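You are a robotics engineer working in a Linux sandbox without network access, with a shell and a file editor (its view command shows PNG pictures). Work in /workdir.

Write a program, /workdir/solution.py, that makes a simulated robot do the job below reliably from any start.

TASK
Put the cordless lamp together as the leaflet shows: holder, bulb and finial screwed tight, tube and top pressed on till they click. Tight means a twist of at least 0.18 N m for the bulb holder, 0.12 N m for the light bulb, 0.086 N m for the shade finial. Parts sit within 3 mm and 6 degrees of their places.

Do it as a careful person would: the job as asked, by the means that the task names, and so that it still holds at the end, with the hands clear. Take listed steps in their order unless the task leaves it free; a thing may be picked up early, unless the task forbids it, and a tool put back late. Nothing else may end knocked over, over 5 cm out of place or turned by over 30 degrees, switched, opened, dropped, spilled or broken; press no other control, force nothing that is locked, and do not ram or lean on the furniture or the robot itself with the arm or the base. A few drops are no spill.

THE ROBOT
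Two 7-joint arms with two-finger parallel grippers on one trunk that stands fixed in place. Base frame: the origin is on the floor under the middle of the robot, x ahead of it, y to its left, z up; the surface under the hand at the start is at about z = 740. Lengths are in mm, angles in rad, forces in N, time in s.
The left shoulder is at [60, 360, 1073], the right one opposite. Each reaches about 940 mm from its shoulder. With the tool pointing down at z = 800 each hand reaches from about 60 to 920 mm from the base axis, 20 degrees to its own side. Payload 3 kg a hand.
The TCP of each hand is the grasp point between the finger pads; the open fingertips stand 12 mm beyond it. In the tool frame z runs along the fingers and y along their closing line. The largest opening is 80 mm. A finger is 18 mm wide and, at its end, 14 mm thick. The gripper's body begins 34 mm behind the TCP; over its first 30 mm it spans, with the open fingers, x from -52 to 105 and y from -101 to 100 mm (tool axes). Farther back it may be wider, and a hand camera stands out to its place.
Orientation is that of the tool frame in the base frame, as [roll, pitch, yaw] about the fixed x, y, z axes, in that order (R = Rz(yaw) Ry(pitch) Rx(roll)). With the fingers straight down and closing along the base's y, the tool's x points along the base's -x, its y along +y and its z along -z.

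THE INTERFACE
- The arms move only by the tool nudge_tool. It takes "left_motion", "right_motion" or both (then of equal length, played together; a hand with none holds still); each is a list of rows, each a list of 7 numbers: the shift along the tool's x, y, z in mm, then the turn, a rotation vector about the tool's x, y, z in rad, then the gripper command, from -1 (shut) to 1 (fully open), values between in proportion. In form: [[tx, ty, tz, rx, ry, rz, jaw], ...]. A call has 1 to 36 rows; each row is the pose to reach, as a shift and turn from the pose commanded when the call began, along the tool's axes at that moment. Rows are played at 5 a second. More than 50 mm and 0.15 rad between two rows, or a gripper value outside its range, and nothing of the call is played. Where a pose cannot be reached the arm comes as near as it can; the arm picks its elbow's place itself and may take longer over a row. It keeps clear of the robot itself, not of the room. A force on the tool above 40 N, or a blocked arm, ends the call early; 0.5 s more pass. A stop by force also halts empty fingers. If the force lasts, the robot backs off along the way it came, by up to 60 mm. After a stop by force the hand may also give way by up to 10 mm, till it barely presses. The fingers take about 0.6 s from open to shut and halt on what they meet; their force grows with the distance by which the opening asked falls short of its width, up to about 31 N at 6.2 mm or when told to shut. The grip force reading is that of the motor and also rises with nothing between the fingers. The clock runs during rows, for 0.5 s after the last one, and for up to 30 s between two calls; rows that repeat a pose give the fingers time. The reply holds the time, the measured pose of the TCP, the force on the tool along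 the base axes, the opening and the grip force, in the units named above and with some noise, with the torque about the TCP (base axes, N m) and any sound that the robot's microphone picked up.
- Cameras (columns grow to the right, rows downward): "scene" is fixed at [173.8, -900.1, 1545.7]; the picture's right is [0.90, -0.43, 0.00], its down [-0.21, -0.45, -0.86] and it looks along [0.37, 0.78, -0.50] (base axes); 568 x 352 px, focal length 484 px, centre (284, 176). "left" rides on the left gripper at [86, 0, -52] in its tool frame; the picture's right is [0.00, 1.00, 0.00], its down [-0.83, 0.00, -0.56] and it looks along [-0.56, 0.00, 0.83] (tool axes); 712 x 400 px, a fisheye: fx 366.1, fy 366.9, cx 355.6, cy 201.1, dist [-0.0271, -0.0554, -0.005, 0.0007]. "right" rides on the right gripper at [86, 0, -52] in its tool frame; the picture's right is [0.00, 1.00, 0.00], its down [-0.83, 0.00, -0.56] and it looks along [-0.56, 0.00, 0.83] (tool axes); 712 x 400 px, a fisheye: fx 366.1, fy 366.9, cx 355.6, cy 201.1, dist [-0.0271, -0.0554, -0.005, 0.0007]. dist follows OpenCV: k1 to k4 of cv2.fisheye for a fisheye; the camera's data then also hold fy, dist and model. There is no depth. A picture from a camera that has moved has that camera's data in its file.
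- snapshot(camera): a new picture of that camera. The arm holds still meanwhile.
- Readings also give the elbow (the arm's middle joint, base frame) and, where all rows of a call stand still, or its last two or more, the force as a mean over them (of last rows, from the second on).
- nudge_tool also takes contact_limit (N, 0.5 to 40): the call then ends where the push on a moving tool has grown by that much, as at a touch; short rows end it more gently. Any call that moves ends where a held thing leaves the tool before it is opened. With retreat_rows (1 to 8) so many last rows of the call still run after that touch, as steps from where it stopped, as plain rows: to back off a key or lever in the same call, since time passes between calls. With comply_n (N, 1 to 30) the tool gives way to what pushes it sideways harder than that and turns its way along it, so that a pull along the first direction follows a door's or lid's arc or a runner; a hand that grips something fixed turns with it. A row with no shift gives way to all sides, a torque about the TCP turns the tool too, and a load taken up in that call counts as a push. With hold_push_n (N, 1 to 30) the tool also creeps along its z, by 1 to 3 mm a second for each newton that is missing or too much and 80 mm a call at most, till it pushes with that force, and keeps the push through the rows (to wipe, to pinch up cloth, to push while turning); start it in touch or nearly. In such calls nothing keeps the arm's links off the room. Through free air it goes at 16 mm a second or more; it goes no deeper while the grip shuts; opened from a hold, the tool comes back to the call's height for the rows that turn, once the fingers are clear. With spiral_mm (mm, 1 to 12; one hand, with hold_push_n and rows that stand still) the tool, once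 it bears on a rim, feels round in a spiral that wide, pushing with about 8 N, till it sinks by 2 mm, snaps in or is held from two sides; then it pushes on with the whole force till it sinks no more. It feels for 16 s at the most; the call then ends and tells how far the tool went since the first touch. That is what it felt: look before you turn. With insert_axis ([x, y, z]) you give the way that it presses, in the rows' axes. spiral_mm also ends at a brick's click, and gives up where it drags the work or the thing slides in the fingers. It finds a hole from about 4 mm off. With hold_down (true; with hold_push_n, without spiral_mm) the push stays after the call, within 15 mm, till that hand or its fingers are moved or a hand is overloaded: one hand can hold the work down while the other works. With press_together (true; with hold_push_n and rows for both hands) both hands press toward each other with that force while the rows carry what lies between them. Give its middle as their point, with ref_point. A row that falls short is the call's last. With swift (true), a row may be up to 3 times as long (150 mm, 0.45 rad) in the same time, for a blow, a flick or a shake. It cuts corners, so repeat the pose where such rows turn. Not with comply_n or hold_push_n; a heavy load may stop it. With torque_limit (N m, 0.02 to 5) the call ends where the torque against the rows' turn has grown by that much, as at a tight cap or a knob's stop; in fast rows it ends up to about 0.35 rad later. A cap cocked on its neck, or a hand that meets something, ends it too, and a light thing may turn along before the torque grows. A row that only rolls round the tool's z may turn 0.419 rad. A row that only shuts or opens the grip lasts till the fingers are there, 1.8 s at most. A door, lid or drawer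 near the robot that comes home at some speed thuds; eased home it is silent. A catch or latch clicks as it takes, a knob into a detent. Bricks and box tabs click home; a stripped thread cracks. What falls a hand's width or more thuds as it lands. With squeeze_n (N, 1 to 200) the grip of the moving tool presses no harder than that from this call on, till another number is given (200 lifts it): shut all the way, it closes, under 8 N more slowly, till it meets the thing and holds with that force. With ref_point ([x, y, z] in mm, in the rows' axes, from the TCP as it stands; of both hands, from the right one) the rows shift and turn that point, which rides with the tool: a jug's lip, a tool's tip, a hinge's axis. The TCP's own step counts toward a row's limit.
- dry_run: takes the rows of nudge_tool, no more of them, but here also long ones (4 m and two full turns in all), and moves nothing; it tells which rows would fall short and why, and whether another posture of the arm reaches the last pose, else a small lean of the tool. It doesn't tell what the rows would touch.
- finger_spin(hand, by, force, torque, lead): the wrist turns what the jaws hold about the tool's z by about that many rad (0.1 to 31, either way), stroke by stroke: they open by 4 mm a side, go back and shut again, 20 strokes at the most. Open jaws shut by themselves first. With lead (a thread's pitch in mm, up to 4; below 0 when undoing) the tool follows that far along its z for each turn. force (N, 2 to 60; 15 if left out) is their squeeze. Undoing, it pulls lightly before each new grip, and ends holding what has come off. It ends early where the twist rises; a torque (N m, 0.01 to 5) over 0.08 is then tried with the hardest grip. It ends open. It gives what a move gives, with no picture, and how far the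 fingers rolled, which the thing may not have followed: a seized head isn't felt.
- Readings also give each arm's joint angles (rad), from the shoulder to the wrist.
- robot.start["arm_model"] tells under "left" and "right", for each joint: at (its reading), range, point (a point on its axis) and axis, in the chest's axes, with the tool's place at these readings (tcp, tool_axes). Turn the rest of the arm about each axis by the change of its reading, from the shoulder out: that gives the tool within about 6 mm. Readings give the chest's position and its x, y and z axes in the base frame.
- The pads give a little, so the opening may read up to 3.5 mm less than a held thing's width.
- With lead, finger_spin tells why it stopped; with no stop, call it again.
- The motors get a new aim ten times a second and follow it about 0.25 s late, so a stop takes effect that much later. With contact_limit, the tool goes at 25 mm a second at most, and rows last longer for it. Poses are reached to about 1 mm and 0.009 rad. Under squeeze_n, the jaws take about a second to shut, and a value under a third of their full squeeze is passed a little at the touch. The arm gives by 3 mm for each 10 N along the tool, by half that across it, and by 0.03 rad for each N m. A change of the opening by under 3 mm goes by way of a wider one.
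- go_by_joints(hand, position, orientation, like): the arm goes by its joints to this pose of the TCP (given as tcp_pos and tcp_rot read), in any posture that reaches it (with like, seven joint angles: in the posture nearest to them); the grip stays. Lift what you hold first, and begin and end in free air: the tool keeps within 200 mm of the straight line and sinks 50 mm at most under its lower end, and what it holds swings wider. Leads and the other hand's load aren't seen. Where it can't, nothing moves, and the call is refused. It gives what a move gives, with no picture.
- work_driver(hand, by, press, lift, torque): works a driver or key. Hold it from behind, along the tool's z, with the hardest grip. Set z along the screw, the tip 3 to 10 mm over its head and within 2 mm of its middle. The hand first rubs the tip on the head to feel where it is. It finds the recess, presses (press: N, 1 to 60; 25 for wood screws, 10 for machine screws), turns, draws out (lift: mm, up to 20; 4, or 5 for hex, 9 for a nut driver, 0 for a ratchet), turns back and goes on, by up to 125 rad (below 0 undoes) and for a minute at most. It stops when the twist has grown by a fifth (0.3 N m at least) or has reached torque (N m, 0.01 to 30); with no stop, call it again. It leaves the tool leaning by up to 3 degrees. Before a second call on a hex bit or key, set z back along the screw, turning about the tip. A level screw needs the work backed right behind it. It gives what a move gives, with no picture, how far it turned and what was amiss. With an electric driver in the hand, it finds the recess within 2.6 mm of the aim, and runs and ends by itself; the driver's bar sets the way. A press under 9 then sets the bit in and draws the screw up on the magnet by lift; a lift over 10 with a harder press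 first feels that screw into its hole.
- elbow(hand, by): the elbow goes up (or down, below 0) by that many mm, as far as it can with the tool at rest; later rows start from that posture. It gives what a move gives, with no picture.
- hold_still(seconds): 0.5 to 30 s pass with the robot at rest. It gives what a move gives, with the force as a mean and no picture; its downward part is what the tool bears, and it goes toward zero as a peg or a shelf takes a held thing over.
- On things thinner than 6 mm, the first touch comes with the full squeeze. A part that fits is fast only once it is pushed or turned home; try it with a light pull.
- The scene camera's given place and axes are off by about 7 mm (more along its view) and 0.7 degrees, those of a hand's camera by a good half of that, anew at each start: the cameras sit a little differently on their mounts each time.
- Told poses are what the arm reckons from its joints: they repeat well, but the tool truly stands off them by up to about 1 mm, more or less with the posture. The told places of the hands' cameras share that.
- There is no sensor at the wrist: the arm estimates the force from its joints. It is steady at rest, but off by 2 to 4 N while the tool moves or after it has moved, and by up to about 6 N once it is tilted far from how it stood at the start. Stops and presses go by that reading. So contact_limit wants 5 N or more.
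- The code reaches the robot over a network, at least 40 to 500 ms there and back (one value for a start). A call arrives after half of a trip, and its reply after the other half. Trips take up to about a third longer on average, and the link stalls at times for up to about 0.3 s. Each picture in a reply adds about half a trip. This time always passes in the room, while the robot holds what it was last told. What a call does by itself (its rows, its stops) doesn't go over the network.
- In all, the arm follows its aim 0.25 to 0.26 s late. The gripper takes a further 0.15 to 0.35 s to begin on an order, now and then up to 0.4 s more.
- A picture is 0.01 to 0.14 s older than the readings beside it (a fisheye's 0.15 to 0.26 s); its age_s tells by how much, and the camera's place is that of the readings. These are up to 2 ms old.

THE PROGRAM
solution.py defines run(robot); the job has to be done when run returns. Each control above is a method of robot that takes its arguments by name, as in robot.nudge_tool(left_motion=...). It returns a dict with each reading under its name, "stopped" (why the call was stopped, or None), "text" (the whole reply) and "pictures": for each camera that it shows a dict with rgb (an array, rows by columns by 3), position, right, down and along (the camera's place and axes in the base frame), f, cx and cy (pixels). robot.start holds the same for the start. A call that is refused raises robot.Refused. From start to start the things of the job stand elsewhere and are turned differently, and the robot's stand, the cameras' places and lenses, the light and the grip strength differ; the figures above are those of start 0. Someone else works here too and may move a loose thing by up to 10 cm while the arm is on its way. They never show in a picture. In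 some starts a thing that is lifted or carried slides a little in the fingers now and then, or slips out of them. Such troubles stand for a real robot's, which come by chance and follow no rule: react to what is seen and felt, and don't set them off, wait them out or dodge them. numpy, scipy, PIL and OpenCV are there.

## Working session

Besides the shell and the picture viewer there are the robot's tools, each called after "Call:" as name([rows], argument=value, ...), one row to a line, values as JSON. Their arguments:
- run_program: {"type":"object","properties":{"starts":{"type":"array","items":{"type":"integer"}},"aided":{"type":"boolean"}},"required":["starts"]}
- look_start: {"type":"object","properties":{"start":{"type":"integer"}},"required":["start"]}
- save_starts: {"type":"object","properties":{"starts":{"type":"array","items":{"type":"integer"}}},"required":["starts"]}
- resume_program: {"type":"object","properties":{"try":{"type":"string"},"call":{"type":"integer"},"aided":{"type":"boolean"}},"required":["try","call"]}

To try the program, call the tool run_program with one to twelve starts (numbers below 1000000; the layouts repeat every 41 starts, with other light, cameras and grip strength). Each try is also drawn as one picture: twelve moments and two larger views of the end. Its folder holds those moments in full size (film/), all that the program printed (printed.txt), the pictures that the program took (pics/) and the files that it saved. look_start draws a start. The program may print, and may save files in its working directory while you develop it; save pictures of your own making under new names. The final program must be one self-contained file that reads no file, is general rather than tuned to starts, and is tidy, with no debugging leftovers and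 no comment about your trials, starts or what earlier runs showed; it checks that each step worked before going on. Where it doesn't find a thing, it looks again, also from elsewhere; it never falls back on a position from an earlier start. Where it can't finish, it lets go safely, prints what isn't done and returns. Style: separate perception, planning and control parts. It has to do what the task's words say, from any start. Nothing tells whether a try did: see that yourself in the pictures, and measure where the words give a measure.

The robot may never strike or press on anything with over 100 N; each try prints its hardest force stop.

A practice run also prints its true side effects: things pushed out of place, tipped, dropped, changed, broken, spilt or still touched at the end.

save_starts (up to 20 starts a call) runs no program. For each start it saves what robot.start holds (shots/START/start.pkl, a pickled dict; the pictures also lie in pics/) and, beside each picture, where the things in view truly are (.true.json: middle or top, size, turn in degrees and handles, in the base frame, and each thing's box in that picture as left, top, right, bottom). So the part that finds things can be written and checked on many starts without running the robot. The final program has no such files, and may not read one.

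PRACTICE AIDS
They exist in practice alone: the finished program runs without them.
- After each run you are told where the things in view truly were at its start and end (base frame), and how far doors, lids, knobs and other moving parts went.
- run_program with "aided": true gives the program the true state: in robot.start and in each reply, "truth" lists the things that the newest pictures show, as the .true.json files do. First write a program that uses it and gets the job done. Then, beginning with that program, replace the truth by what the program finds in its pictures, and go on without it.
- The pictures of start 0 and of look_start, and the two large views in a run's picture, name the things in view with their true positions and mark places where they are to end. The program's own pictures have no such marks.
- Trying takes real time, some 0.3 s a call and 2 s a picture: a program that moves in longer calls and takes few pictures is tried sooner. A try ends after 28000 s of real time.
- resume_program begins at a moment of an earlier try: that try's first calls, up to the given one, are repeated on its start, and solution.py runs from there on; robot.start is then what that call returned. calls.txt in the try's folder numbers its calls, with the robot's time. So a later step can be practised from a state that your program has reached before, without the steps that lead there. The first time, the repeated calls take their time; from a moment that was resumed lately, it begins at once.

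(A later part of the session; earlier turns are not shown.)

```bash
cd /workdir && cat runs/013_start13/out.txt | head -80; ls src dev; wc -l src/*.py
```

```text
   0.0 #1  .dry every row is in reach
   0.0 #1  {'stopped': None, 'text': 'every row is in reach', 'every row is in reach': '', 'truth': [{'name': 'seat disc', 'centre': [481.0, -127.0, 747.0], 'size': [54.0, 51.0, 13.0], 'yaw': 140.0, 'tilt': 0, 'foot_top_z': [740.0, 753.0]}, {'name': 'pear vase', 'centre': [554.0, 226.0, 769.0], 'size': [57.0, 54.0, 58.0], 'yaw': 123.0, 'tilt': 0, 'foot_top_z': [740.0, 798.0]}, {'name': 'spacer ring', 'centre': [841.0, 282.0, 745.0], 'size': [34.0, 32.0, 11.0], 'yaw': 31.0, 'tilt': 0, 'foot_top_z': [740.0, 751.0]}, {'name': 'round bead', 'centre': [604.0, 108.0, 757.0], 'size': [42.0, 40.0, 34.0], 'yaw': -61.0, 'tilt': 0, 'foot_top_z': [740.0, 774.0]}, {'name': 'gallery dish', 'centre': [650.0, 355.0, 747.0], 'size': [59.0, 59.0, 14.0], 'yaw': -22.0, 'tilt': 0, 'foot_top_z': [740.0, 754.0]}, {'name': 'lamp shade', 'centre': [709.0, -347.0, 794.0], 'size': [170.0, 170.0, 108.0], 'yaw': 144.0, 'tilt': 0, 'foot_top_z': [740.0, 848.0]}, {'name': 'bulb holder', 'centre': [643.0, 209.0, 756.0], 'size': [28.0, 28.0, 32.0], 'yaw': -72.0, 'tilt': 0, 'foot_top_z': [740.0, 772.0]}, {'name': 'light bulb', 'centre': [495.0, -208.0, 770.0], 'size': [35.0, 35.0, 61.0], 'yaw': 139.0, 'tilt': 0, 'foot_top_z': [740.0, 801.0]}, {'name': 'opal tube', 'centre': [650.0, -173.0, 785.0], 'size': [50.0, 50.0, 90.0], 'yaw': 6.0, 'tilt': 0, 'foot_top_z': [740.0, 830.0]}, {'name': 'studded top', 'centre': [427.0, -376.0, 762.0], 'size': [52.0, 52.0, 44.0], 'yaw': -108.0, 'tilt': 0, 'foot_top_z': [740.0, 784.0]}, {'name': 'shade finial', 'centre': [389.0, -206.0, 754.0], 'size': [24.0, 24.0, 28.0], 'yaw':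 -97.0, 'tilt': 0, 'foot_top_z': [740.0, 768.0]}, {'name': 'lamp foot', 'centre': [678.0, -50.0, 816.0], 'size': [124.0, 124.0, 153.0], 'yaw': -90.0, 'tilt': 0, 'foot_top_z': [740.0, 892.0]}, {'name': 'leaflet', 'centre': [937.0, -50.0, 873.0], 'size': [420.0, 193.0, 265.0], 'yaw': -90.0, 'tilt': 0, 'foot_top_z': [740.0, 1005.0]}], 'pictures': {}}
   0.0 #2  .dry right hand would fall short: row 2 (row 2: the arm is stretched; short by 50.0 mm and 0.0 rad; no clear posture reaches the last pose from here)
   0.0 #2  {'stopped': None, 'text': 'right hand would fall short: row 2 (row 2: the arm is stretched; short by 50.0 mm and 0.0 rad; no clear posture reaches the last pose from here)', 'right hand would fall short': 'row 2 (row 2: the arm is stretched; short by 50.0 mm and 0.0 rad; no clear posture reaches the last pose from here)', 'truth': [{'name': 'seat disc', 'centre': [481.0, -127.0, 747.0], 'size': [54.0, 51.0, 13.0], 'yaw': 140.0, 'tilt': 0, 'foot_top_z': [740.0, 753.0]}, {'name': 'pear vase', 'centre': [554.0, 226.0, 769.0], 'size': [57.0, 54.0, 58.0], 'yaw': 123.0, 'tilt': 0, 'foot_top_z': [740.0, 798.0]}, {'name': 'spacer ring', 'centre': [841.0, 282.0, 745.0], 'size': [34.0, 32.0, 11.0], 'yaw': 31.0, 'tilt': 0, 'foot_top_z': [740.0, 751.0]}, {'name': 'round bead', 'centre': [604.0, 108.0, 757.0], 'size': [42.0, 40.0, 34.0], 'yaw': -61.0, 'tilt': 0, 'foot_top_z': [740.0, 774.0]}, {'name': 'gallery dish', 'centre': [650.0, 355.0, 747.0], 'size': [59.0, 59.0, 14.0], 'yaw': -22.0, 'tilt': 0, 'foot_top_z': [740.0, 754.0]}, {'name': 'lamp shade', 'centre': [709.0, -347.0, 794.0], 'size': [170.0, 170.0, 108.0], 'yaw': 144.0, 'tilt': 0, 'foot_top_z': [740.0, 848.0]}, {'name': 'bulb holder', 'centre': [643.0, 209.0, 756.0], 'size': [28.0, 28.0, 32.0], 'yaw': -72.0, 'tilt':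 0, 'foot_top_z': [740.0, 772.0]}, {'name': 'light bulb', 'centre': [495.0, -208.0, 770.0], 'size': [35.0, 35.0, 61.0], 'yaw': 139.0, 'tilt': 0, 'foot_top_z': [740.0, 801.0]}, {'name': 'opal tube', 'centre': [650.0, -173.0, 785.0], 'size': [50.0, 50.0, 90.0], 'yaw': 6.0, 'tilt': 0, 'foot_top_z': [740.0, 830.0]}, {'name': 'studded top', 'centre': [427.0, -376.0, 762.0], 'size': [52.0, 52.0, 44.0], 'yaw': -108.0, 'tilt': 0, 'foot_top_z': [740.0, 784.0]}, {'name': 'shade finial', 'centre': [389.0, -206.0, 754.0], 'size': [24.0, 24.0, 28.0], 'yaw': -97.0, 'tilt': 0, 'foot_top_z': [740.0, 768.0]}, {'name': 'lamp foot', 'centre': [678.0, -50.0, 816.0], 'size': [124.0, 124.0, 153.0], 'yaw': -90.0, 'tilt': 0, 'foot_top_z': [740.0, 892.0]}, {'name': 'leaflet', 'centre': [937.0, -50.0, 873.0], 'size': [420.0, 193.0, 265.0], 'yaw': -90.0, 'tilt': 0, 'foot_top_z': [740.0, 1005.0]}], 'pictures': {}}
   0.0 #3  .dry every row is in reach
   0.0 #3  {'stopped': None, 'text': 'every row is in reach', 'every row is in reach': '', 'truth': [{'name': 'seat disc', 'centre': [481.0, -127.0, 747.0], 'size': [54.0, 51.0, 13.0], 'yaw': 140.0, 'tilt': 0, 'foot_top_z': [740.0, 753.0]}, {'name': 'pear vase', 'centre': [554.0, 226.0, 769.0], 'size': [57.0, 54.0, 58.0], 'yaw': 123.0, 'tilt': 0, 'foot_top_z': [740.0, 798.0]}, {'name': 'spacer ring', 'centre': [841.0, 282.0, 745.0], 'size': [34.0, 32.0, 11.0], 'yaw': 31.0, 'tilt': 0, 'foot_top_z': [740.0, 751.0]}, {'name': 'round bead', 'centre': [604.0, 108.0, 757.0], 'size': [42.0, 40.0, 34.0], 'yaw': -61.0, 'tilt': 0, 'foot_top_z': [740.0, 774.0]}, {'name': 'gallery dish', 'centre': [650.0, 355.0, 747.0], 'size': [59.0, 59.0, 14.0], 'yaw': -22.0, 'tilt': 0, 'foot_top_z': [740.0, 754.0]}, {'name': 'lamp shade', 'centre': [709.0, -347.0, 794.0], 'size':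 [170.0, 170.0, 108.0], 'yaw': 144.0, 'tilt': 0, 'foot_top_z': [740.0, 848.0]}, {'name': 'bulb holder', 'centre': [643.0, 209.0, 756.0], 'size': [28.0, 28.0, 32.0], 'yaw': -72.0, 'tilt': 0, 'foot_top_z': [740.0, 772.0]}, {'name': 'light bulb', 'centre': [495.0, -208.0, 770.0], 'size': [35.0, 35.0, 61.0], 'yaw': 139.0, 'tilt': 0, 'foot_top_z': [740.0, 801.0]}, {'name': 'opal tube', 'centre': [650.0, -173.0, 785.0], 'size': [50.0, 50.0, 90.0], 'yaw': 6.0, 'tilt': 0, 'foot_top_z': [740.0, 830.0]}, {'name': 'studded top', 'centre': [427.0, -376.0, 762.0], 'size': [52.0, 52.0, 44.0], 'yaw': -108.0, 'tilt': 0, 'foot_top_z': [740.0, 784.0]}, {'name': 'shade finial', 'centre': [389.0, -206.0, 754.0], 'size': [24.0, 24.0, 28.0], 'yaw': -97.0, 'tilt': 0, 'foot_top_z': [740.0, 768.0]}, {'name': 'lamp foot', 'centre': [678.0, -50.0, 816.0], 'size': [124.0, 124.0, 153.0], 'yaw': -90.0, 'tilt': 0, 'foot_top_z': [740.0, 892.0]}, {'name': 'leaflet', 'centre': [937.0, -50.0, 873.0], 'size': [420.0, 193.0, 265.0], 'yaw': -90.0, 'tilt': 0, 'foot_top_z': [740.0, 1005.0]}], 'pictures': {}}
   0.0 #4  .dry right hand would fall short: row 1 (row 1: the arm would meet the other arm; short by 140.0 mm and 0.0 rad; no clear posture reaches the last pose from here; it does with the tool turned by [0.192, -0.192, 0.0] rad about the base axes)
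   0.0 #4  {'stopped': None, 'text': 'right hand would fall short: row 1 (row 1: the arm would meet the other arm; short by 140.0 mm and 0.0 rad; no clear posture reaches the last pose from here; it does with the tool turned by [0.192, -0.192, 0.0] rad about the base axes)', 'right hand would fall short': 'row 1 (row 1: the arm would meet the other arm; short by 140.0 mm and 0.0 rad; no clear posture reaches the last pose from here; it does with the tool turned by [0.192, -0.192, 0.0] rad about the base axes)', 'truth': [{'name': 'seat disc', 'centre': [481.0, -127.0, 747.0], 'size': [54.0, 51.0, 13.0], 'yaw': 140.0, 'tilt': 0, 'foot_top_z': [740.0, 753.0]}, {'name': 'pear vase', 'centre': [554.0, 226.0, 769.0], 'size': [57.0, 54.0, 58.0], 'yaw': 123.0, 'tilt': 0, 'foot_top_z': [740.0, 798.0]}, {'name': 'spacer ring', 'centre': [841.0, 282.0, 745.0], 'size': [34.0, 32.0, 11.0], 'yaw': 31.0, 'tilt': 0, 'foot_top_z': [740.0, 751.0]}, {'name': 'round bead', 'centre': [604.0, 108.0, 757.0], 'size': [42.0, 40.0, 34.0], 'yaw': -61.0, 'tilt': 0, 'foot_top_z': [740.0, 774.0]}, {'name': 'gallery dish', 'centre': [650.0, 355.0, 747.0], 'size': [59.0, 59.0, 14.0], 'yaw': -22.0, 'tilt': 0, 'foot_top_z': [740.0, 754.0]}, {'name': 'lamp shade', 'centre': [709.0, -347.0, 794.0], 'size': [170.0, 170.0, 108.0], 'yaw': 144.0, 'tilt': 0, 'foot_top_z': [740.0, 848.0]}, {'name': 'bulb holder', 'centre': [643.0, 209.0, 756.0], 'size': [28.0, 28.0, 32.0], 'yaw': -72.0, 'tilt': 0, 'foot_top_z': [740.0, 772.0]}, {'name': 'light bulb', 'centre': [495.0, -208.0, 770.0], 'size': [35.0, 35.0, 61.0], 'yaw': 139.0, 'tilt': 0, 'foot_top_z': [740.0, 801.0]}, {'name': 'opal tube', 'centre': [650.0, -173.0, 785.0], 'size': [50.0, 50.0, 90.0], 'yaw': 6.0, 'tilt': 0, 'foot_top_z': [740.0, 830.0]}, {'name':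 'studded top', 'centre': [427.0, -376.0, 762.0], 'size': [52.0, 52.0, 44.0], 'yaw': -108.0, 'tilt': 0, 'foot_top_z': [740.0, 784.0]}, {'name': 'shade finial', 'centre': [389.0, -206.0, 754.0], 'size': [24.0, 24.0, 28.0], 'yaw': -97.0, 'tilt': 0, 'foot_top_z': [740.0, 768.0]}, {'name': 'lamp foot', 'centre': [678.0, -50.0, 816.0], 'size': [124.0, 124.0, 153.0], 'yaw': -90.0, 'tilt': 0, 'foot_top_z': [740.0, 892.0]}, {'name': 'leaflet', 'centre': [937.0, -50.0, 873.0], 'size': [420.0, 193.0, 265.0], 'yaw': -90.0, 'tilt': 0, 'foot_top_z': [740.0, 1005.0]}], 'pictures': {}}
   0.0 #5  .dry every row is in reach
   0.0 #5  {'stopped': None, 'text': 'every row is in reach', 'every row is in reach': '', 'truth': [{'name': 'seat disc', 'centre': [481.0, -127.0, 747.0], 'size': [54.0, 51.0, 13.0], 'yaw': 140.0, 'tilt': 0, 'foot_top_z': [740.0, 753.0]}, {'name': 'pear vase', 'centre': [554.0, 226.0, 769.0], 'size': [57.0, 54.0, 58.0], 'yaw': 123.0, 'tilt': 0, 'foot_top_z': [740.0, 798.0]}, {'name': 'spacer ring', 'centre': [841.0, 282.0, 745.0], 'size': [34.0, 32.0, 11.0], 'yaw': 31.0, 'tilt': 0, 'foot_top_z': [740.0, 751.0]}, {'name': 'round bead', 'centre': [604.0, 108.0, 757.0], 'size': [42.0, 40.0, 34.0], 'yaw': -61.0, 'tilt': 0, 'foot_top_z': [740.0, 774.0]}, {'name': 'gallery dish', 'centre': [650.0, 355.0, 747.0], 'size': [59.0, 59.0, 14.0], 'yaw': -22.0, 'tilt': 0, 'foot_top_z': [740.0, 754.0]}, {'name': 'lamp shade', 'centre': [709.0, -347.0, 794.0], 'size': [170.0, 170.0, 108.0], 'yaw': 144.0, 'tilt': 0, 'foot_top_z': [740.0, 848.0]}, {'name': 'bulb holder', 'centre': [643.0, 209.0, 756.0], 'size': [28.0, 28.0, 32.0], 'yaw': -72.0, 'tilt': 0, 'foot_top_z': [740.0, 772.0]}, {'name': 'light bulb', 'centre': [495.0, -208.0, 770.0], 'size': [35.0, 35.0, 61.0], 'yaw': 139.0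, 'tilt': 0, 'foot_top_z': [740.0, 801.0]}, {'name': 'opal tube', 'centre': [650.0, -173.0, 785.0], 'size': [50.0, 50.0, 90.0], 'yaw': 6.0, 'tilt': 0, 'foot_top_z': [740.0, 830.0]}, {'name': 'studded top', 'centre': [427.0, -376.0, 762.0], 'size': [52.0, 52.0, 44.0], 'yaw': -108.0, 'tilt': 0, 'foot_top_z': [740.0, 784.0]}, {'name': 'shade finial', 'centre': [389.0, -206.0, 754.0], 'size': [24.0, 24.0, 28.0], 'yaw': -97.0, 'tilt': 0, 'foot_top_z': [740.0, 768.0]}, {'name': 'lamp foot', 'centre': [678.0, -50.0, 816.0], 'size': [124.0, 124.0, 153.0], 'yaw': -90.0, 'tilt': 0, 'foot_top_z': [740.0, 892.0]}, {'name': 'leaflet', 'centre': [937.0, -50.0, 873.0], 'size': [420.0, 193.0, 265.0], 'yaw': -90.0, 'tilt': 0, 'foot_top_z': [740.0, 1005.0]}], 'pictures': {}}
   0.0 #6  .dry right hand would fall short: row 4 (row 4: joint 5 at its end (1 is at the shoulder); short by 0.0 mm and 0.436 rad; no clear posture reaches the last pose from here; it does with the tool turned by [0.14, 0.035, 0.227] rad about the base axes)
   0.0 #6  {'stopped': None, 'text': 'right hand would fall short: row 4 (row 4: joint 5 at its end (1 is at the shoulder); short by 0.0 mm and 0.436 rad; no clear posture reaches the last pose from here; it does with the tool turned by [0.14, 0.035, 0.227] rad about the base axes)', 'right hand would fall short': 'row 4 (row 4: joint 5 at its end (1 is at the shoulder); short by 0.0 mm and 0.436 rad; no clear posture reaches the last pose from here; it does with the tool turned by [0.14, 0.035, 0.227] rad about the base axes)', 'truth': [{'name': 'seat disc', 'centre': [481.0, -127.0, 747.0], 'size': [54.0, 51.0, 13.0], 'yaw': 140.0, 'tilt': 0, 'foot_top_z': [740.0, 753.0]}, {'name': 'pear vase', 'centre': [554.0, 226.0, 769.0], 'size': [57.0, 54.0, 58.0], 'yaw':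 123.0, 'tilt': 0, 'foot_top_z': [740.0, 798.0]}, {'name': 'spacer ring', 'centre': [841.0, 282.0, 745.0], 'size': [34.0, 32.0, 11.0], 'yaw': 31.0, 'tilt': 0, 'foot_top_z': [740.0, 751.0]}, {'name': 'round bead', 'centre': [604.0, 108.0, 757.0], 'size': [42.0, 40.0, 34.0], 'yaw': -61.0, 'tilt': 0, 'foot_top_z': [740.0, 774.0]}, {'name': 'gallery dish', 'centre': [650.0, 355.0, 747.0], 'size': [59.0, 59.0, 14.0], 'yaw': -22.0, 'tilt': 0, 'foot_top_z': [740.0, 754.0]}, {'name': 'lamp shade', 'centre': [709.0, -347.0, 794.0], 'size': [170.0, 170.0, 108.0], 'yaw': 144.0, 'tilt': 0, 'foot_top_z': [740.0, 848.0]}, {'name': 'bulb holder', 'centre': [643.0, 209.0, 756.0], 'size': [28.0, 28.0, 32.0], 'yaw': -72.0, 'tilt': 0, 'foot_top_z': [740.0, 772.0]}, {'name': 'light bulb', 'centre': [495.0, -208.0, 770.0], 'size': [35.0, 35.0, 61.0], 'yaw': 139.0, 'tilt': 0, 'foot_top_z': [740.0, 801.0]}, {'name': 'opal tube', 'centre': [650.0, -173.0, 785.0], 'size': [50.0, 50.0, 90.0], 'yaw': 6.0, 'tilt': 0, 'foot_top_z': [740.0, 830.0]}, {'name': 'studded top', 'centre': [427.0, -376.0, 762.0], 'size': [52.0, 52.0, 44.0], 'yaw': -108.0, 'tilt': 0, 'foot_top_z': [740.0, 784.0]}, {'name': 'shade finial', 'centre': [389.0, -206.0, 754.0], 'size': [24.0, 24.0, 28.0], 'yaw': -97.0, 'tilt': 0, 'foot_top_z': [740.0, 768.0]}, {'name': 'lamp foot', 'centre': [678.0, -50.0, 816.0], 'size': [124.0, 124.0, 153.0], 'yaw': -90.0, 'tilt': 0, 'foot_top_z': [740.0, 892.0]}, {'name': 'leaflet', 'centre': [937.0, -50.0, 873.0], 'size': [420.0, 193.0, 265.0], 'yaw': -90.0, 'tilt': 0, 'foot_top_z': [740.0, 1005.0]}], 'pictures': {}}
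dev:
base.py
build.py
core.py
data.py
exp_dry.py
exp_survey.py
hooks.py
layouts.py
montage.py
mounts.pkl
prof.py
prof2.py
rect.py
sheet.py
slides.py
t1.py
t10.py
t11.py
t12.py
t13.py
t14.py
t2.py
t3.py
t4.py
t5.py
t6.py
t7.py
t8.py
t9.py

src:
a_parts.py
b_percep.py
c_find.py
d_plan.py
e_control.py
  149 src/a_parts.py
  263 src/b_percep.py
  239 src/c_find.py
  349 src/d_plan.py
  469 src/e_control.py
 1469 total
```

```bash
cd /workdir && cat src/a_parts.py src/b_percep.py
```

```text
"""Puts the cordless lamp together with two arms and their hand cameras.

Lengths are in mm, angles in rad, places in the robot's base frame. The file has four parts:
the catalogue of the lamp's parts, perception, planning and control.
"""
import functools
import itertools
from dataclasses import dataclass, field, replace

import cv2
import numpy as np
from scipy import ndimage, optimize
from scipy.spatial.transform import Rotation

TABLE = 740.0
UP = np.array([0.0, 0.0, 1.0])
SIDES = ("left", "right")


def unit(v):
    return v / (np.linalg.norm(v, axis=-1, keepdims=True) + 1e-12)


def turned(vector):
    return Rotation.from_rotvec(vector).as_matrix()


def frame_about(axis):
    """Three orthonormal rows, the last of which is the axis."""
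    first = unit(np.cross([0.0, 1.0, 0.0] if abs(axis[1]) < 0.9 else [1.0, 0.0, 0.0], axis))
    return np.array([first, np.cross(axis, first), axis])


def wrapped(angle):
    return (angle + np.pi) % (2 * np.pi) - np.pi


def ramp(value, zero_at, one_at):
    return np.clip((value - zero_at) / (one_at - zero_at), 0.0, 1.0)


# ======================================================================================
# The lamp's parts
# ======================================================================================

@dataclass(eq=False)
class Part:
    """A body of revolution. Its own heights count from its underside, along its axis."""
    name: str
    colour: str
    solids: list            # convex pieces from the bottom up, each a list of (radius, height)
    rims: list = ()         # circles inside the outline: (radius, height, +1 on top or -1 underneath)
    mark: tuple = None      # the patch by which it is spotted: colour, height, radius
    leans: tuple = (90,)    # the angles in degrees at which it can lie after a fall
    grip: float = 0.0       # the height at which it is gripped
    width: float = 0.0      # what the gripper reads when it holds it there
    fixing: str = "loose"   # loose, screw or click
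    brink: float = 0.0      # heights of its underside over the table: where it bears if it misses its hole,
    lands: float = 0.0      # how far it is lowered,
    seat: float = 0.0       # and where it sits in the finished lamp
    pitch: float = 0.0      # of its thread
    tight: float = 0.0      # the twist in N m that counts as tight

    def __post_init__(self):
        self.solids = [np.array(solid, float) for solid in self.solids]
        self.profile = np.vstack(self.solids)
        self.radius, self.height = self.profile.max(axis=0)
        levels = np.arange(0.25, self.height, 0.5)
        radii = np.max([np.interp(levels, solid[:, 1], solid[:, 0], 0, 0) for solid in self.solids], axis=0)
        self.middle = float(np.average(levels, weights=radii ** 2))
        self.mark = self.mark or (self.colour, self.middle, self.radius)

    def extent(self, height, angle):
        """How far it reaches from a point of its axis, in a direction at that angle to the axis."""
        radii, heights = self.profile.T
        return float(np.max(radii * abs(np.sin(angle)) + (heights - height) * np.cos(angle)))

    def rest_height(self, lean):
        """The height of its middle over the table when its axis leans by that much."""
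        return self.extent(self.middle, np.pi - lean)


FOOT = Part("lamp foot", "brass", [[(61, 0), (61, 9), (55, 13), (40, 18), (20, 22)], [(4.8, 22), (4.4, 152)]],
            leans=(), grip=126, width=9)
SEAT = Part("seat disc", "brass", [[(26.9, 0), (26.9, 8.4), (24, 10.5), (12, 13)]], [(6.1, 13, 1), (6.1, 0, -1)],
            leans=(90, 180), grip=14, width=52, brink=152.5, lands=108, seat=22)
VASE = Part("pear vase", "teal", [[(19, 0), (25, 7), (27.2, 17), (24.6, 30), (19, 45), (13.6, 57)]],
            [(5.4, 57, 1), (5.4, 0, -1)], leans=(110, 180), grip=25, width=55.5, brink=152.5, lands=98, seat=35)
RING = Part("spacer ring", "brass", [[(16.4, 0), (16.4, 10), (15.5, 11)]], [(6.1, 11, 1), (6.1, 0, -1)],
            grip=14, width=32.4, brink=152.5, lands=108, seat=93)
BEAD = Part("round bead", "blue", [[(11, 0), (16, 5), (19, 11), (19.8, 17), (19, 23), (16, 29), (11, 34)]],
            [(5.3, 33, 1), (5.3, 1, -1)], leans=(50, 70, 90), grip=17, width=40, brink=152.5, lands=106, seat=104)
DISH = Part("gallery dish", "brass", [[(28.6, 0), (28.9, 13.3)]], [(5.8, 3.6, 1), (5.8, 0, -1)],
            leans=(90, 180), grip=14, width=58, brink=152.5, lands=138, seat=138)
HOLDER = Part("bulb holder", "black", [[(13.5, 0), (13.5, 31)]], [(7, 31, 1), (5, 0, -1)], leans=(90, 180),
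              grip=26, width=27, fixing="screw", brink=152.5, lands=146, seat=142, pitch=1.3, tight=0.18)
BULB = Part("light bulb", "white",
            [[(6.2, 0), (6.2, 12)], [(9.7, 12), (14.7, 22), (17.3, 33), (17.3, 43), (14.4, 52), (9, 58), (1, 61)]],
            mark=("bright", 54, 13), leans=(78,),
            grip=42, width=33, fixing="screw", brink=174, lands=168, seat=161.3, pitch=2.8, tight=0.12)
TUBE = Part("opal tube", "white", [[(25, 0), (25, 89.5)]], [(21.2, 89.5, 1), (21.2, 0, -1)], mark=("dark", 89.5, 18),
            grip=75, width=49.2, fixing="click", brink=151.5, lands=143, seat=142)
TOP = Part("studded top", "brass",
           [[(20.7, 0), (20.7, 6.5)], [(25.6, 6.5), (25.6, 13.3), (23.5, 16.5)], [(2.7, 16.5), (2.7, 43.5)]],
           leans=(128,), grip=15, width=50.6, fixing="click", brink=232, lands=226, seat=225)
SHADE = Part("lamp shade", "beige", [[(85, 0), (65.8, 99.5)], [(11.1, 90), (11.1, 107.7)]],
             [(62.8, 99.5, 1), (3.8, 107.7, 1)], mark=("brass", 106, 13), leans=(),
             grip=110, width=21, brink=179, lands=152, seat=152)
FINIAL = Part("shade finial", "brass", [[(11.4, 0), (11.5, 13), (8.8, 20), (4.5, 25), (1, 27.6)]], [(3, 0, -1)],
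              grip=18, width=23, fixing="screw", brink=269, lands=266, seat=260, pitch=1.0, tight=0.086)
ORDER = (SEAT, VASE, RING, BEAD, DISH, HOLDER, BULB, TUBE, TOP, SHADE, FINIAL)


@functools.cache
def lamp_with(count):
    """The shape of the lamp once so many parts are on its foot."""
    base, rod = FOOT.solids
    solids = [base] + [solid + [0, part.seat] for part in ORDER[:count] for solid in part.solids]
    if HOLDER not in ORDER[:count]:
        solids.append(np.maximum(rod, [0, solids[-1][-1, 1]]))
    return Part("lamp", "brass", solids, mark=FOOT.mark)


@dataclass
class Pose:
    """Where a part is: the middle of its underside, and its axis."""
    base: np.ndarray
    axis: np.ndarray = field(default_factory=UP.copy)

    def at(self, height):
        return self.base + height * self.axis

    @property
    def lean(self):
        return float(np.arccos(np.clip(self.axis[2], -1.0, 1.0)))

    @property
    def heading(self):
        return float(np.arctan2(self.axis[1], self.axis[0]))


def standing(xy, height=0.0):
    return Pose(np.array([xy[0], xy[1], TABLE + height]))


def resting(part, xy, heading, lean):
    """The pose of a part that rests on the table with its middle over xy."""
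    axis = np.array([np.sin(lean) * np.cos(heading), np.sin(lean) * np.sin(heading), np.cos(lean)])
    return Pose(np.array([xy[0], xy[1], TABLE + part.rest_height(lean)]) - part.middle * axis, axis)


# ======================================================================================
# Perception
# ======================================================================================

def told_place(data):
    return np.array(data["position"], float), np.array([data["right"], data["down"], data["along"]], float)


class Lens:
    """What is learnt about one hand's camera: its error on the mount, and the table's tint."""

    def __init__(self, data, tcp, tool_axes):
        position, axes = told_place(data)
        self.tcp, self.tool_axes = axes @ (tcp - position), axes @ tool_axes
        self.mount = np.zeros(6)        # shift and turn; like the tool's place, in the camera's axes
        self.tint = None
        self.sightings = []


class Picture:
    """A fisheye picture with its colour and edge measures."""

    def __init__(self, data, lens, opening):
        self.lens, self.data = lens, data
        self.told = position, axes = told_place(data)
        self.tcp, self.tool_axes = position + lens.tcp @ axes, axes.T @ lens.tool_axes
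        self.colour = self._colour_against_table(data["rgb"])
        self.edges = self._edge_tensor()
        self.usable = self._usable(opening)

    def _colour_against_table(self, rgb):
        """Log brightness, redness and blueness, each nought on the table."""
        red, green, blue = cv2.split(np.log(cv2.GaussianBlur(rgb.astype(np.float32), (0, 0), 0.8) + 8))
        colour = np.dstack([green, red - green, blue - green])
        rows, columns = green.shape
        usual = np.median(colour[rows // 12:rows * 2 // 3:3, columns // 5:-columns // 5:3], axis=(0, 1))
        if self.lens.tint is None:
            self.lens.tint = usual[1:]
        return colour - np.array([usual[0], *self.lens.tint], np.float32)

    def _edge_tensor(self):
        weighted = self.colour * np.array([1.0, 3.0, 1.2], np.float32)
        dx, dy = (cv2.Sobel(weighted, -1, *order, scale=0.125) for order in ((1, 0), (0, 1)))
        return np.dstack([(dx * dx - dy * dy).sum(axis=2), (2 * dx * dy).sum(axis=2)])

    def _usable(self, opening):
        """1 where neither the lens's rim nor a finger is seen."""
        mask = np.zeros(self.colour.shape[:2], np.uint8)
        cv2.circle(mask, (round(self.data["cx"]), round(self.data["cy"])), round(0.93 * self.data["f"]), 1, -1)
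        mask[:2], mask[-2:] = 0, 0
        for side in (-1, 1):
            corners = [(x, side * (opening / 2 + y), z) for x in (-10, 10)
                       for y, z in ((2, 12), (16, 12), (4, -34), (42, -34))]
            outline = cv2.convexHull(self.pixels(self.tcp + np.array(corners) @ self.tool_axes.T).astype(np.int32))
            cv2.fillPoly(mask, [outline], 0)
            cv2.polylines(mask, [outline], True, 0, 5)
        return mask

    @property
    def eye(self):
        return mounted(self.told, self.lens.mount)[0]

    def in_camera(self, points):
        eye, axes = mounted(self.told, self.lens.mount)
        return (points - eye) @ axes.T

    def pixels(self, points):
        x, y, z = np.moveaxis(self.in_camera(points), -1, 0)
        off_axis = np.hypot(x, y) + 1e-9
        angle = np.minimum(np.arctan2(off_axis, z), 1.3)
        scale = angle * np.polyval([*self.data["dist"][::-1], 1.0], angle * angle) / off_axis
        return np.stack([self.data["f"] * scale * x + self.data["cx"],
                         self.data["fy"] * scale * y + self.data["cy"]], axis=-1)

    def likeness(self, name, colour=None):
        """How far each pixel looks like a material, from 0 to 1."""
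        bright, red, blue = np.moveaxis(self.colour if colour is None else colour, -1, 0)
        if name == "brass":
            return np.maximum(ramp(blue, -0.4, -0.65) * ramp(red, -0.1, 0.0), 0.7 * ramp(bright, 0.3, 0.45))
        if name == "teal":
            return ramp(red, -0.2, -0.4)
        if name == "blue":
            return ramp(blue, 0.22, 0.4) * ramp(red, 0.1, 0.0)
        if name == "black":
            return ramp(bright, -0.6, -0.95) * ramp(abs(blue), 0.4, 0.25) * ramp(red, -0.2, -0.1)
        if name == "white":
            return np.maximum(ramp(red, 0.02, 0.05), ramp(bright, 0.2, 0.3)) * ramp(blue, -0.3, -0.2)
        if name == "bright":
            return ramp(bright, 0.0, 0.8) * ramp(blue, -0.3, -0.2)
        if name == "dark":
            return ramp(bright, 0.1, -0.7) * ramp(abs(blue), 0.5, 0.35) * ramp(red, -0.2, -0.1)
        if name == "paper":
            return ramp(bright + blue, -0.35, -0.1) * ramp(red, 0.03, 0.07)
        if name == "beige":
            return ramp(red, 0.02, 0.06) * ramp(blue, -0.06, -0.15) * ramp(blue, -0.7, -0.5)
        return ramp(red, 0.055, 0.035) * ramp(red, -0.2, -0.12) * ramp(abs(blue), 0.28, 0.2) * ramp(bright, -0.9, -0.7)


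def mounted(told, mount):
    """A camera's place and axes, from the told ones and the error of its mount."""
    position, axes = told
    return position + mount[:3] @ axes, cv2.Rodrigues(mount[3:])[0] @ axes


def sample(image, pixels):
    """The image's values at an array of pixels that has two dimensions."""
    return cv2.remap(image, pixels.astype(np.float32), None, cv2.INTER_LINEAR)


# ---- outlines ------------------------------------------------------------------------

CIRCLE = np.array([(np.cos(a), np.sin(a), 0.0) for a in np.linspace(0, 2 * np.pi, 64, endpoint=False)])


def surface_points(profile):
    """Points on the circles of a profile, in the part's own axes."""
    return (profile[:, 0, None, None] * CIRCLE + profile[:, 1, None, None] * UP).reshape(-1, 3)


def contour(part, pose, eye, spacing):
    """The lines of a part as seen from the eye, a point every `spacing` rad of view.

    Gives the points and their tangents, and for each whether it lies on the outer outline.
    """
    axes = frame_about(pose.axis)
    view = frame_about(unit(pose.at(part.height / 2) - eye))
    eye_height = (eye - pose.base) @ pose.axis

    def flat(points):
        seen = (points - eye) @ view.T
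        return (seen[:, :2] / np.maximum(seen[:, 2:], 1.0)).astype(np.float32)

    def loop_round(local):
        points = pose.base + local @ axes
        corners = points[cv2.convexHull(flat(points), returnPoints=False)[:, 0]]
        corners = np.vstack([corners, corners[:1]])
        run = np.r_[0, np.cumsum(np.linalg.norm(np.diff(unit(corners - eye), axis=0), axis=1))]
        stations = np.linspace(0, run[-1], max(8, int(run[-1] / spacing)), endpoint=False)
        ahead, behind = (np.column_stack([np.interp(stations + step, run, c, period=run[-1]) for c in corners.T])
                         for step in (spacing / 4, -spacing / 4))
        return (ahead + behind) / 2, unit(ahead - behind), flat(corners)

    def within(points, border):
        sides, to_points = np.diff(border, axis=0), flat(points)[:, None] - border[:-1]
        return (sides[:, 0] * to_points[..., 1] - sides[:, 1] * to_points[..., 0] >= 0).all(axis=1)

    loops = [loop_round(surface_points(solid)) for solid in part.solids]
    lines = []
    for i, (points, tangents, _) in enumerate(loops):
        shown, outer = np.ones(len(points), bool), np.ones(len(points), bool)
        for j, (_, _, border) in enumerate(loops):
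            if j != i:
                overlaps = within(points, border)
                outer &= ~overlaps
                if (j > i) == (eye_height > part.solids[max(i, j)][0, 1]):
                    shown &= ~overlaps
        lines.append((points[shown], tangents[shown], outer[shown]))
    for radius, height, face in part.rims:
        if face * (eye_height - height) > 0.35 * np.linalg.norm(eye - pose.base):
            points, tangents, _ = loop_round(surface_points(np.array([[radius, height]], float)))
            lines.append((points, tangents, np.zeros(len(points), bool)))
    return (np.concatenate(column) for column in zip(*lines))


class Trace:
    """A part's contour laid over a picture, with the picture's edges across it."""
    STEP = 0.5

    def __init__(self, picture, part, pose):
        self.picture, self.part, self.pose = picture, part, pose
        size = (part.radius + part.height / 2) / np.linalg.norm(pose.at(part.height / 2) - picture.eye)
        points, tangents, outer = contour(part, pose, picture.eye, np.clip(size / 12, 0.006, 0.014))
        pixels = picture.pixels(points)
        tangents = unit(picture.pixels(points + 0.2 * tangents) - pixels)
        seen = sample(picture.usable, pixels[None])[0] > 0
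        self.share = seen.mean()
        self.points, self.pixels, self.outer = points[seen], pixels[seen], outer[seen]
        self.normals = tangents[seen, ::-1] * [1, -1]

    def shift_by(self, pose):
        """How far each point moves across the contour when the part takes another pose."""
        swing = turned(np.cross(self.pose.axis, pose.axis))
        moved = pose.base + (self.points - self.pose.base) @ swing.T
        return ((self.picture.pixels(moved) - self.pixels) * self.normals).sum(axis=1)

    def edges_within(self, reach):
        """Offsets across the contour, and for each point and offset the strength of an edge that peaks there."""
        steps = int(reach / self.STEP) + 2
        offsets = np.arange(-steps, steps + 1) * self.STEP
        across = self.pixels[:, None] + offsets[:, None] * self.normals[:, None]
        along = self.normals[:, None, ::-1] * [1, -1]
        tensor = sum(sample(self.picture.edges, across + k * along) for k in (-1, 0, 1)) / 3
        nx, ny = self.normals.T[..., None]
        energy = tensor[..., 0] * (nx * nx - ny * ny) + tensor[..., 1] * 2 * nx * ny
        strength = ndimage.gaussian_filter1d(np.sqrt(np.maximum(energy, 0)), 1.0, axis=1)
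        peaks = strength >= ndimage.maximum_filter1d(strength, 5, axis=1)
        peaks[:, [0, -1]] = False
        alike = self.picture.likeness(self.part.colour, sample(self.picture.colour, across))
        leaves_part = ramp(ndimage.convolve1d(alike, [-1, 0, 0, 0, 0, 0, 0, 0, 1], axis=1, mode="nearest"), 0.0, 0.5)
        fitting = np.where(self.outer[:, None], 0.55 + 0.45 * leaves_part, 0.7)
        return offsets, peaks * fitting * strength ** 2 / (strength ** 2 + 0.03 ** 2)

    def nearest_edges(self, reach=2.5):
        offsets, strength = self.edges_within(reach)
        best = (strength * np.exp(-0.5 * (offsets / (0.6 * reach)) ** 2)).argmax(axis=1)
        return offsets[best], strength[np.arange(len(best)), best]

    def support(self):
        """How well the picture bears out the contour, from 0 to 1."""
        offset, strength = self.nearest_edges()
        return float(np.mean(strength * np.exp(-0.5 * (offset / 1.2) ** 2)))

    def stands_out(self):
        """How far the part's colour lies just inside the outline, and not just outside it."""
        pixels, normals = self.pixels[self.outer], self.normals[self.outer]
        if not len(pixels):
            return 0.0
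        inside, outside = (self.picture.likeness(self.part.colour, sample(self.picture.colour, (pixels + k * normals)[None]))
                           for k in (-3, 3))
        return float(inside.mean() * (1 - 0.7 * outside.mean()))


def fit(pictures, part, pose_of, spans):
    """Lays a part's contour on the pictures' edges.

    pose_of turns a few numbers into a pose; each is searched within its span about nought.
    Gives the best numbers and the traces there, or None if too little of the part is in view.
    """
    spans = np.array(spans, float)
    values = np.zeros(len(spans))
    for attempt in range(5):
        traces = [Trace(picture, part, pose_of(values)) for picture in pictures]
        traces = [trace for trace in traces if trace.share > 0.2]
        if not traces:
            return None
        if attempt == 4:
            return values, traces
        slopes = np.vstack([np.column_stack([100 * trace.shift_by(pose_of(values + step)) for step in np.diag(spans) / 100])
                            for trace in traces])
        if attempt < 2:
            values = values + spans * _best_on_grid(traces, slopes, 0.3 ** attempt)
        else:
            offset, strength = np.hstack([trace.nearest_edges() for trace in traces])
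            weight = strength / (1 + (offset / 1.2) ** 2)
            normal = slopes.T @ (weight[:, None] * slopes) + 4 * np.eye(len(spans))
            values = values + spans * np.linalg.solve(normal, slopes.T @ (weight * offset) - 4 * values / spans)


def _best_on_grid(traces, slopes, share):
    """The step, as a share of the spans, that brings most contour points onto edges."""
    swings = share * np.percentile(abs(slopes), 90, axis=0)
    counts = np.clip(np.ceil(swings), 1, 30 if len(swings) < 3 else 9).astype(int)
    grid = np.array(list(itertools.product(*(np.linspace(-share, share, 2 * n + 1) for n in counts))))
    found = [trace.edges_within(swings.sum() + 3) for trace in traces]
    offsets, strength = found[0][0], np.vstack([edges for _, edges in found])
    blur = max(1.0, 0.7 * (swings / counts).max()) / Trace.STEP
    taper = np.arange(-int(2 * blur), int(2 * blur) + 1)
    nearness = ndimage.grey_dilation(strength, structure=np.exp(-0.5 * (taper / blur) ** 2)[None] - 1)
    index = np.clip(np.rint((grid @ slopes.T - offsets[0]) / Trace.STEP).astype(int), 0, len(offsets) - 1)
    score = nearness[np.arange(len(slopes)), index].mean(axis=1)
    return grid[np.argmax(score - 0.02 * (grid ** 2).sum(axis=1) / share ** 2)]
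```

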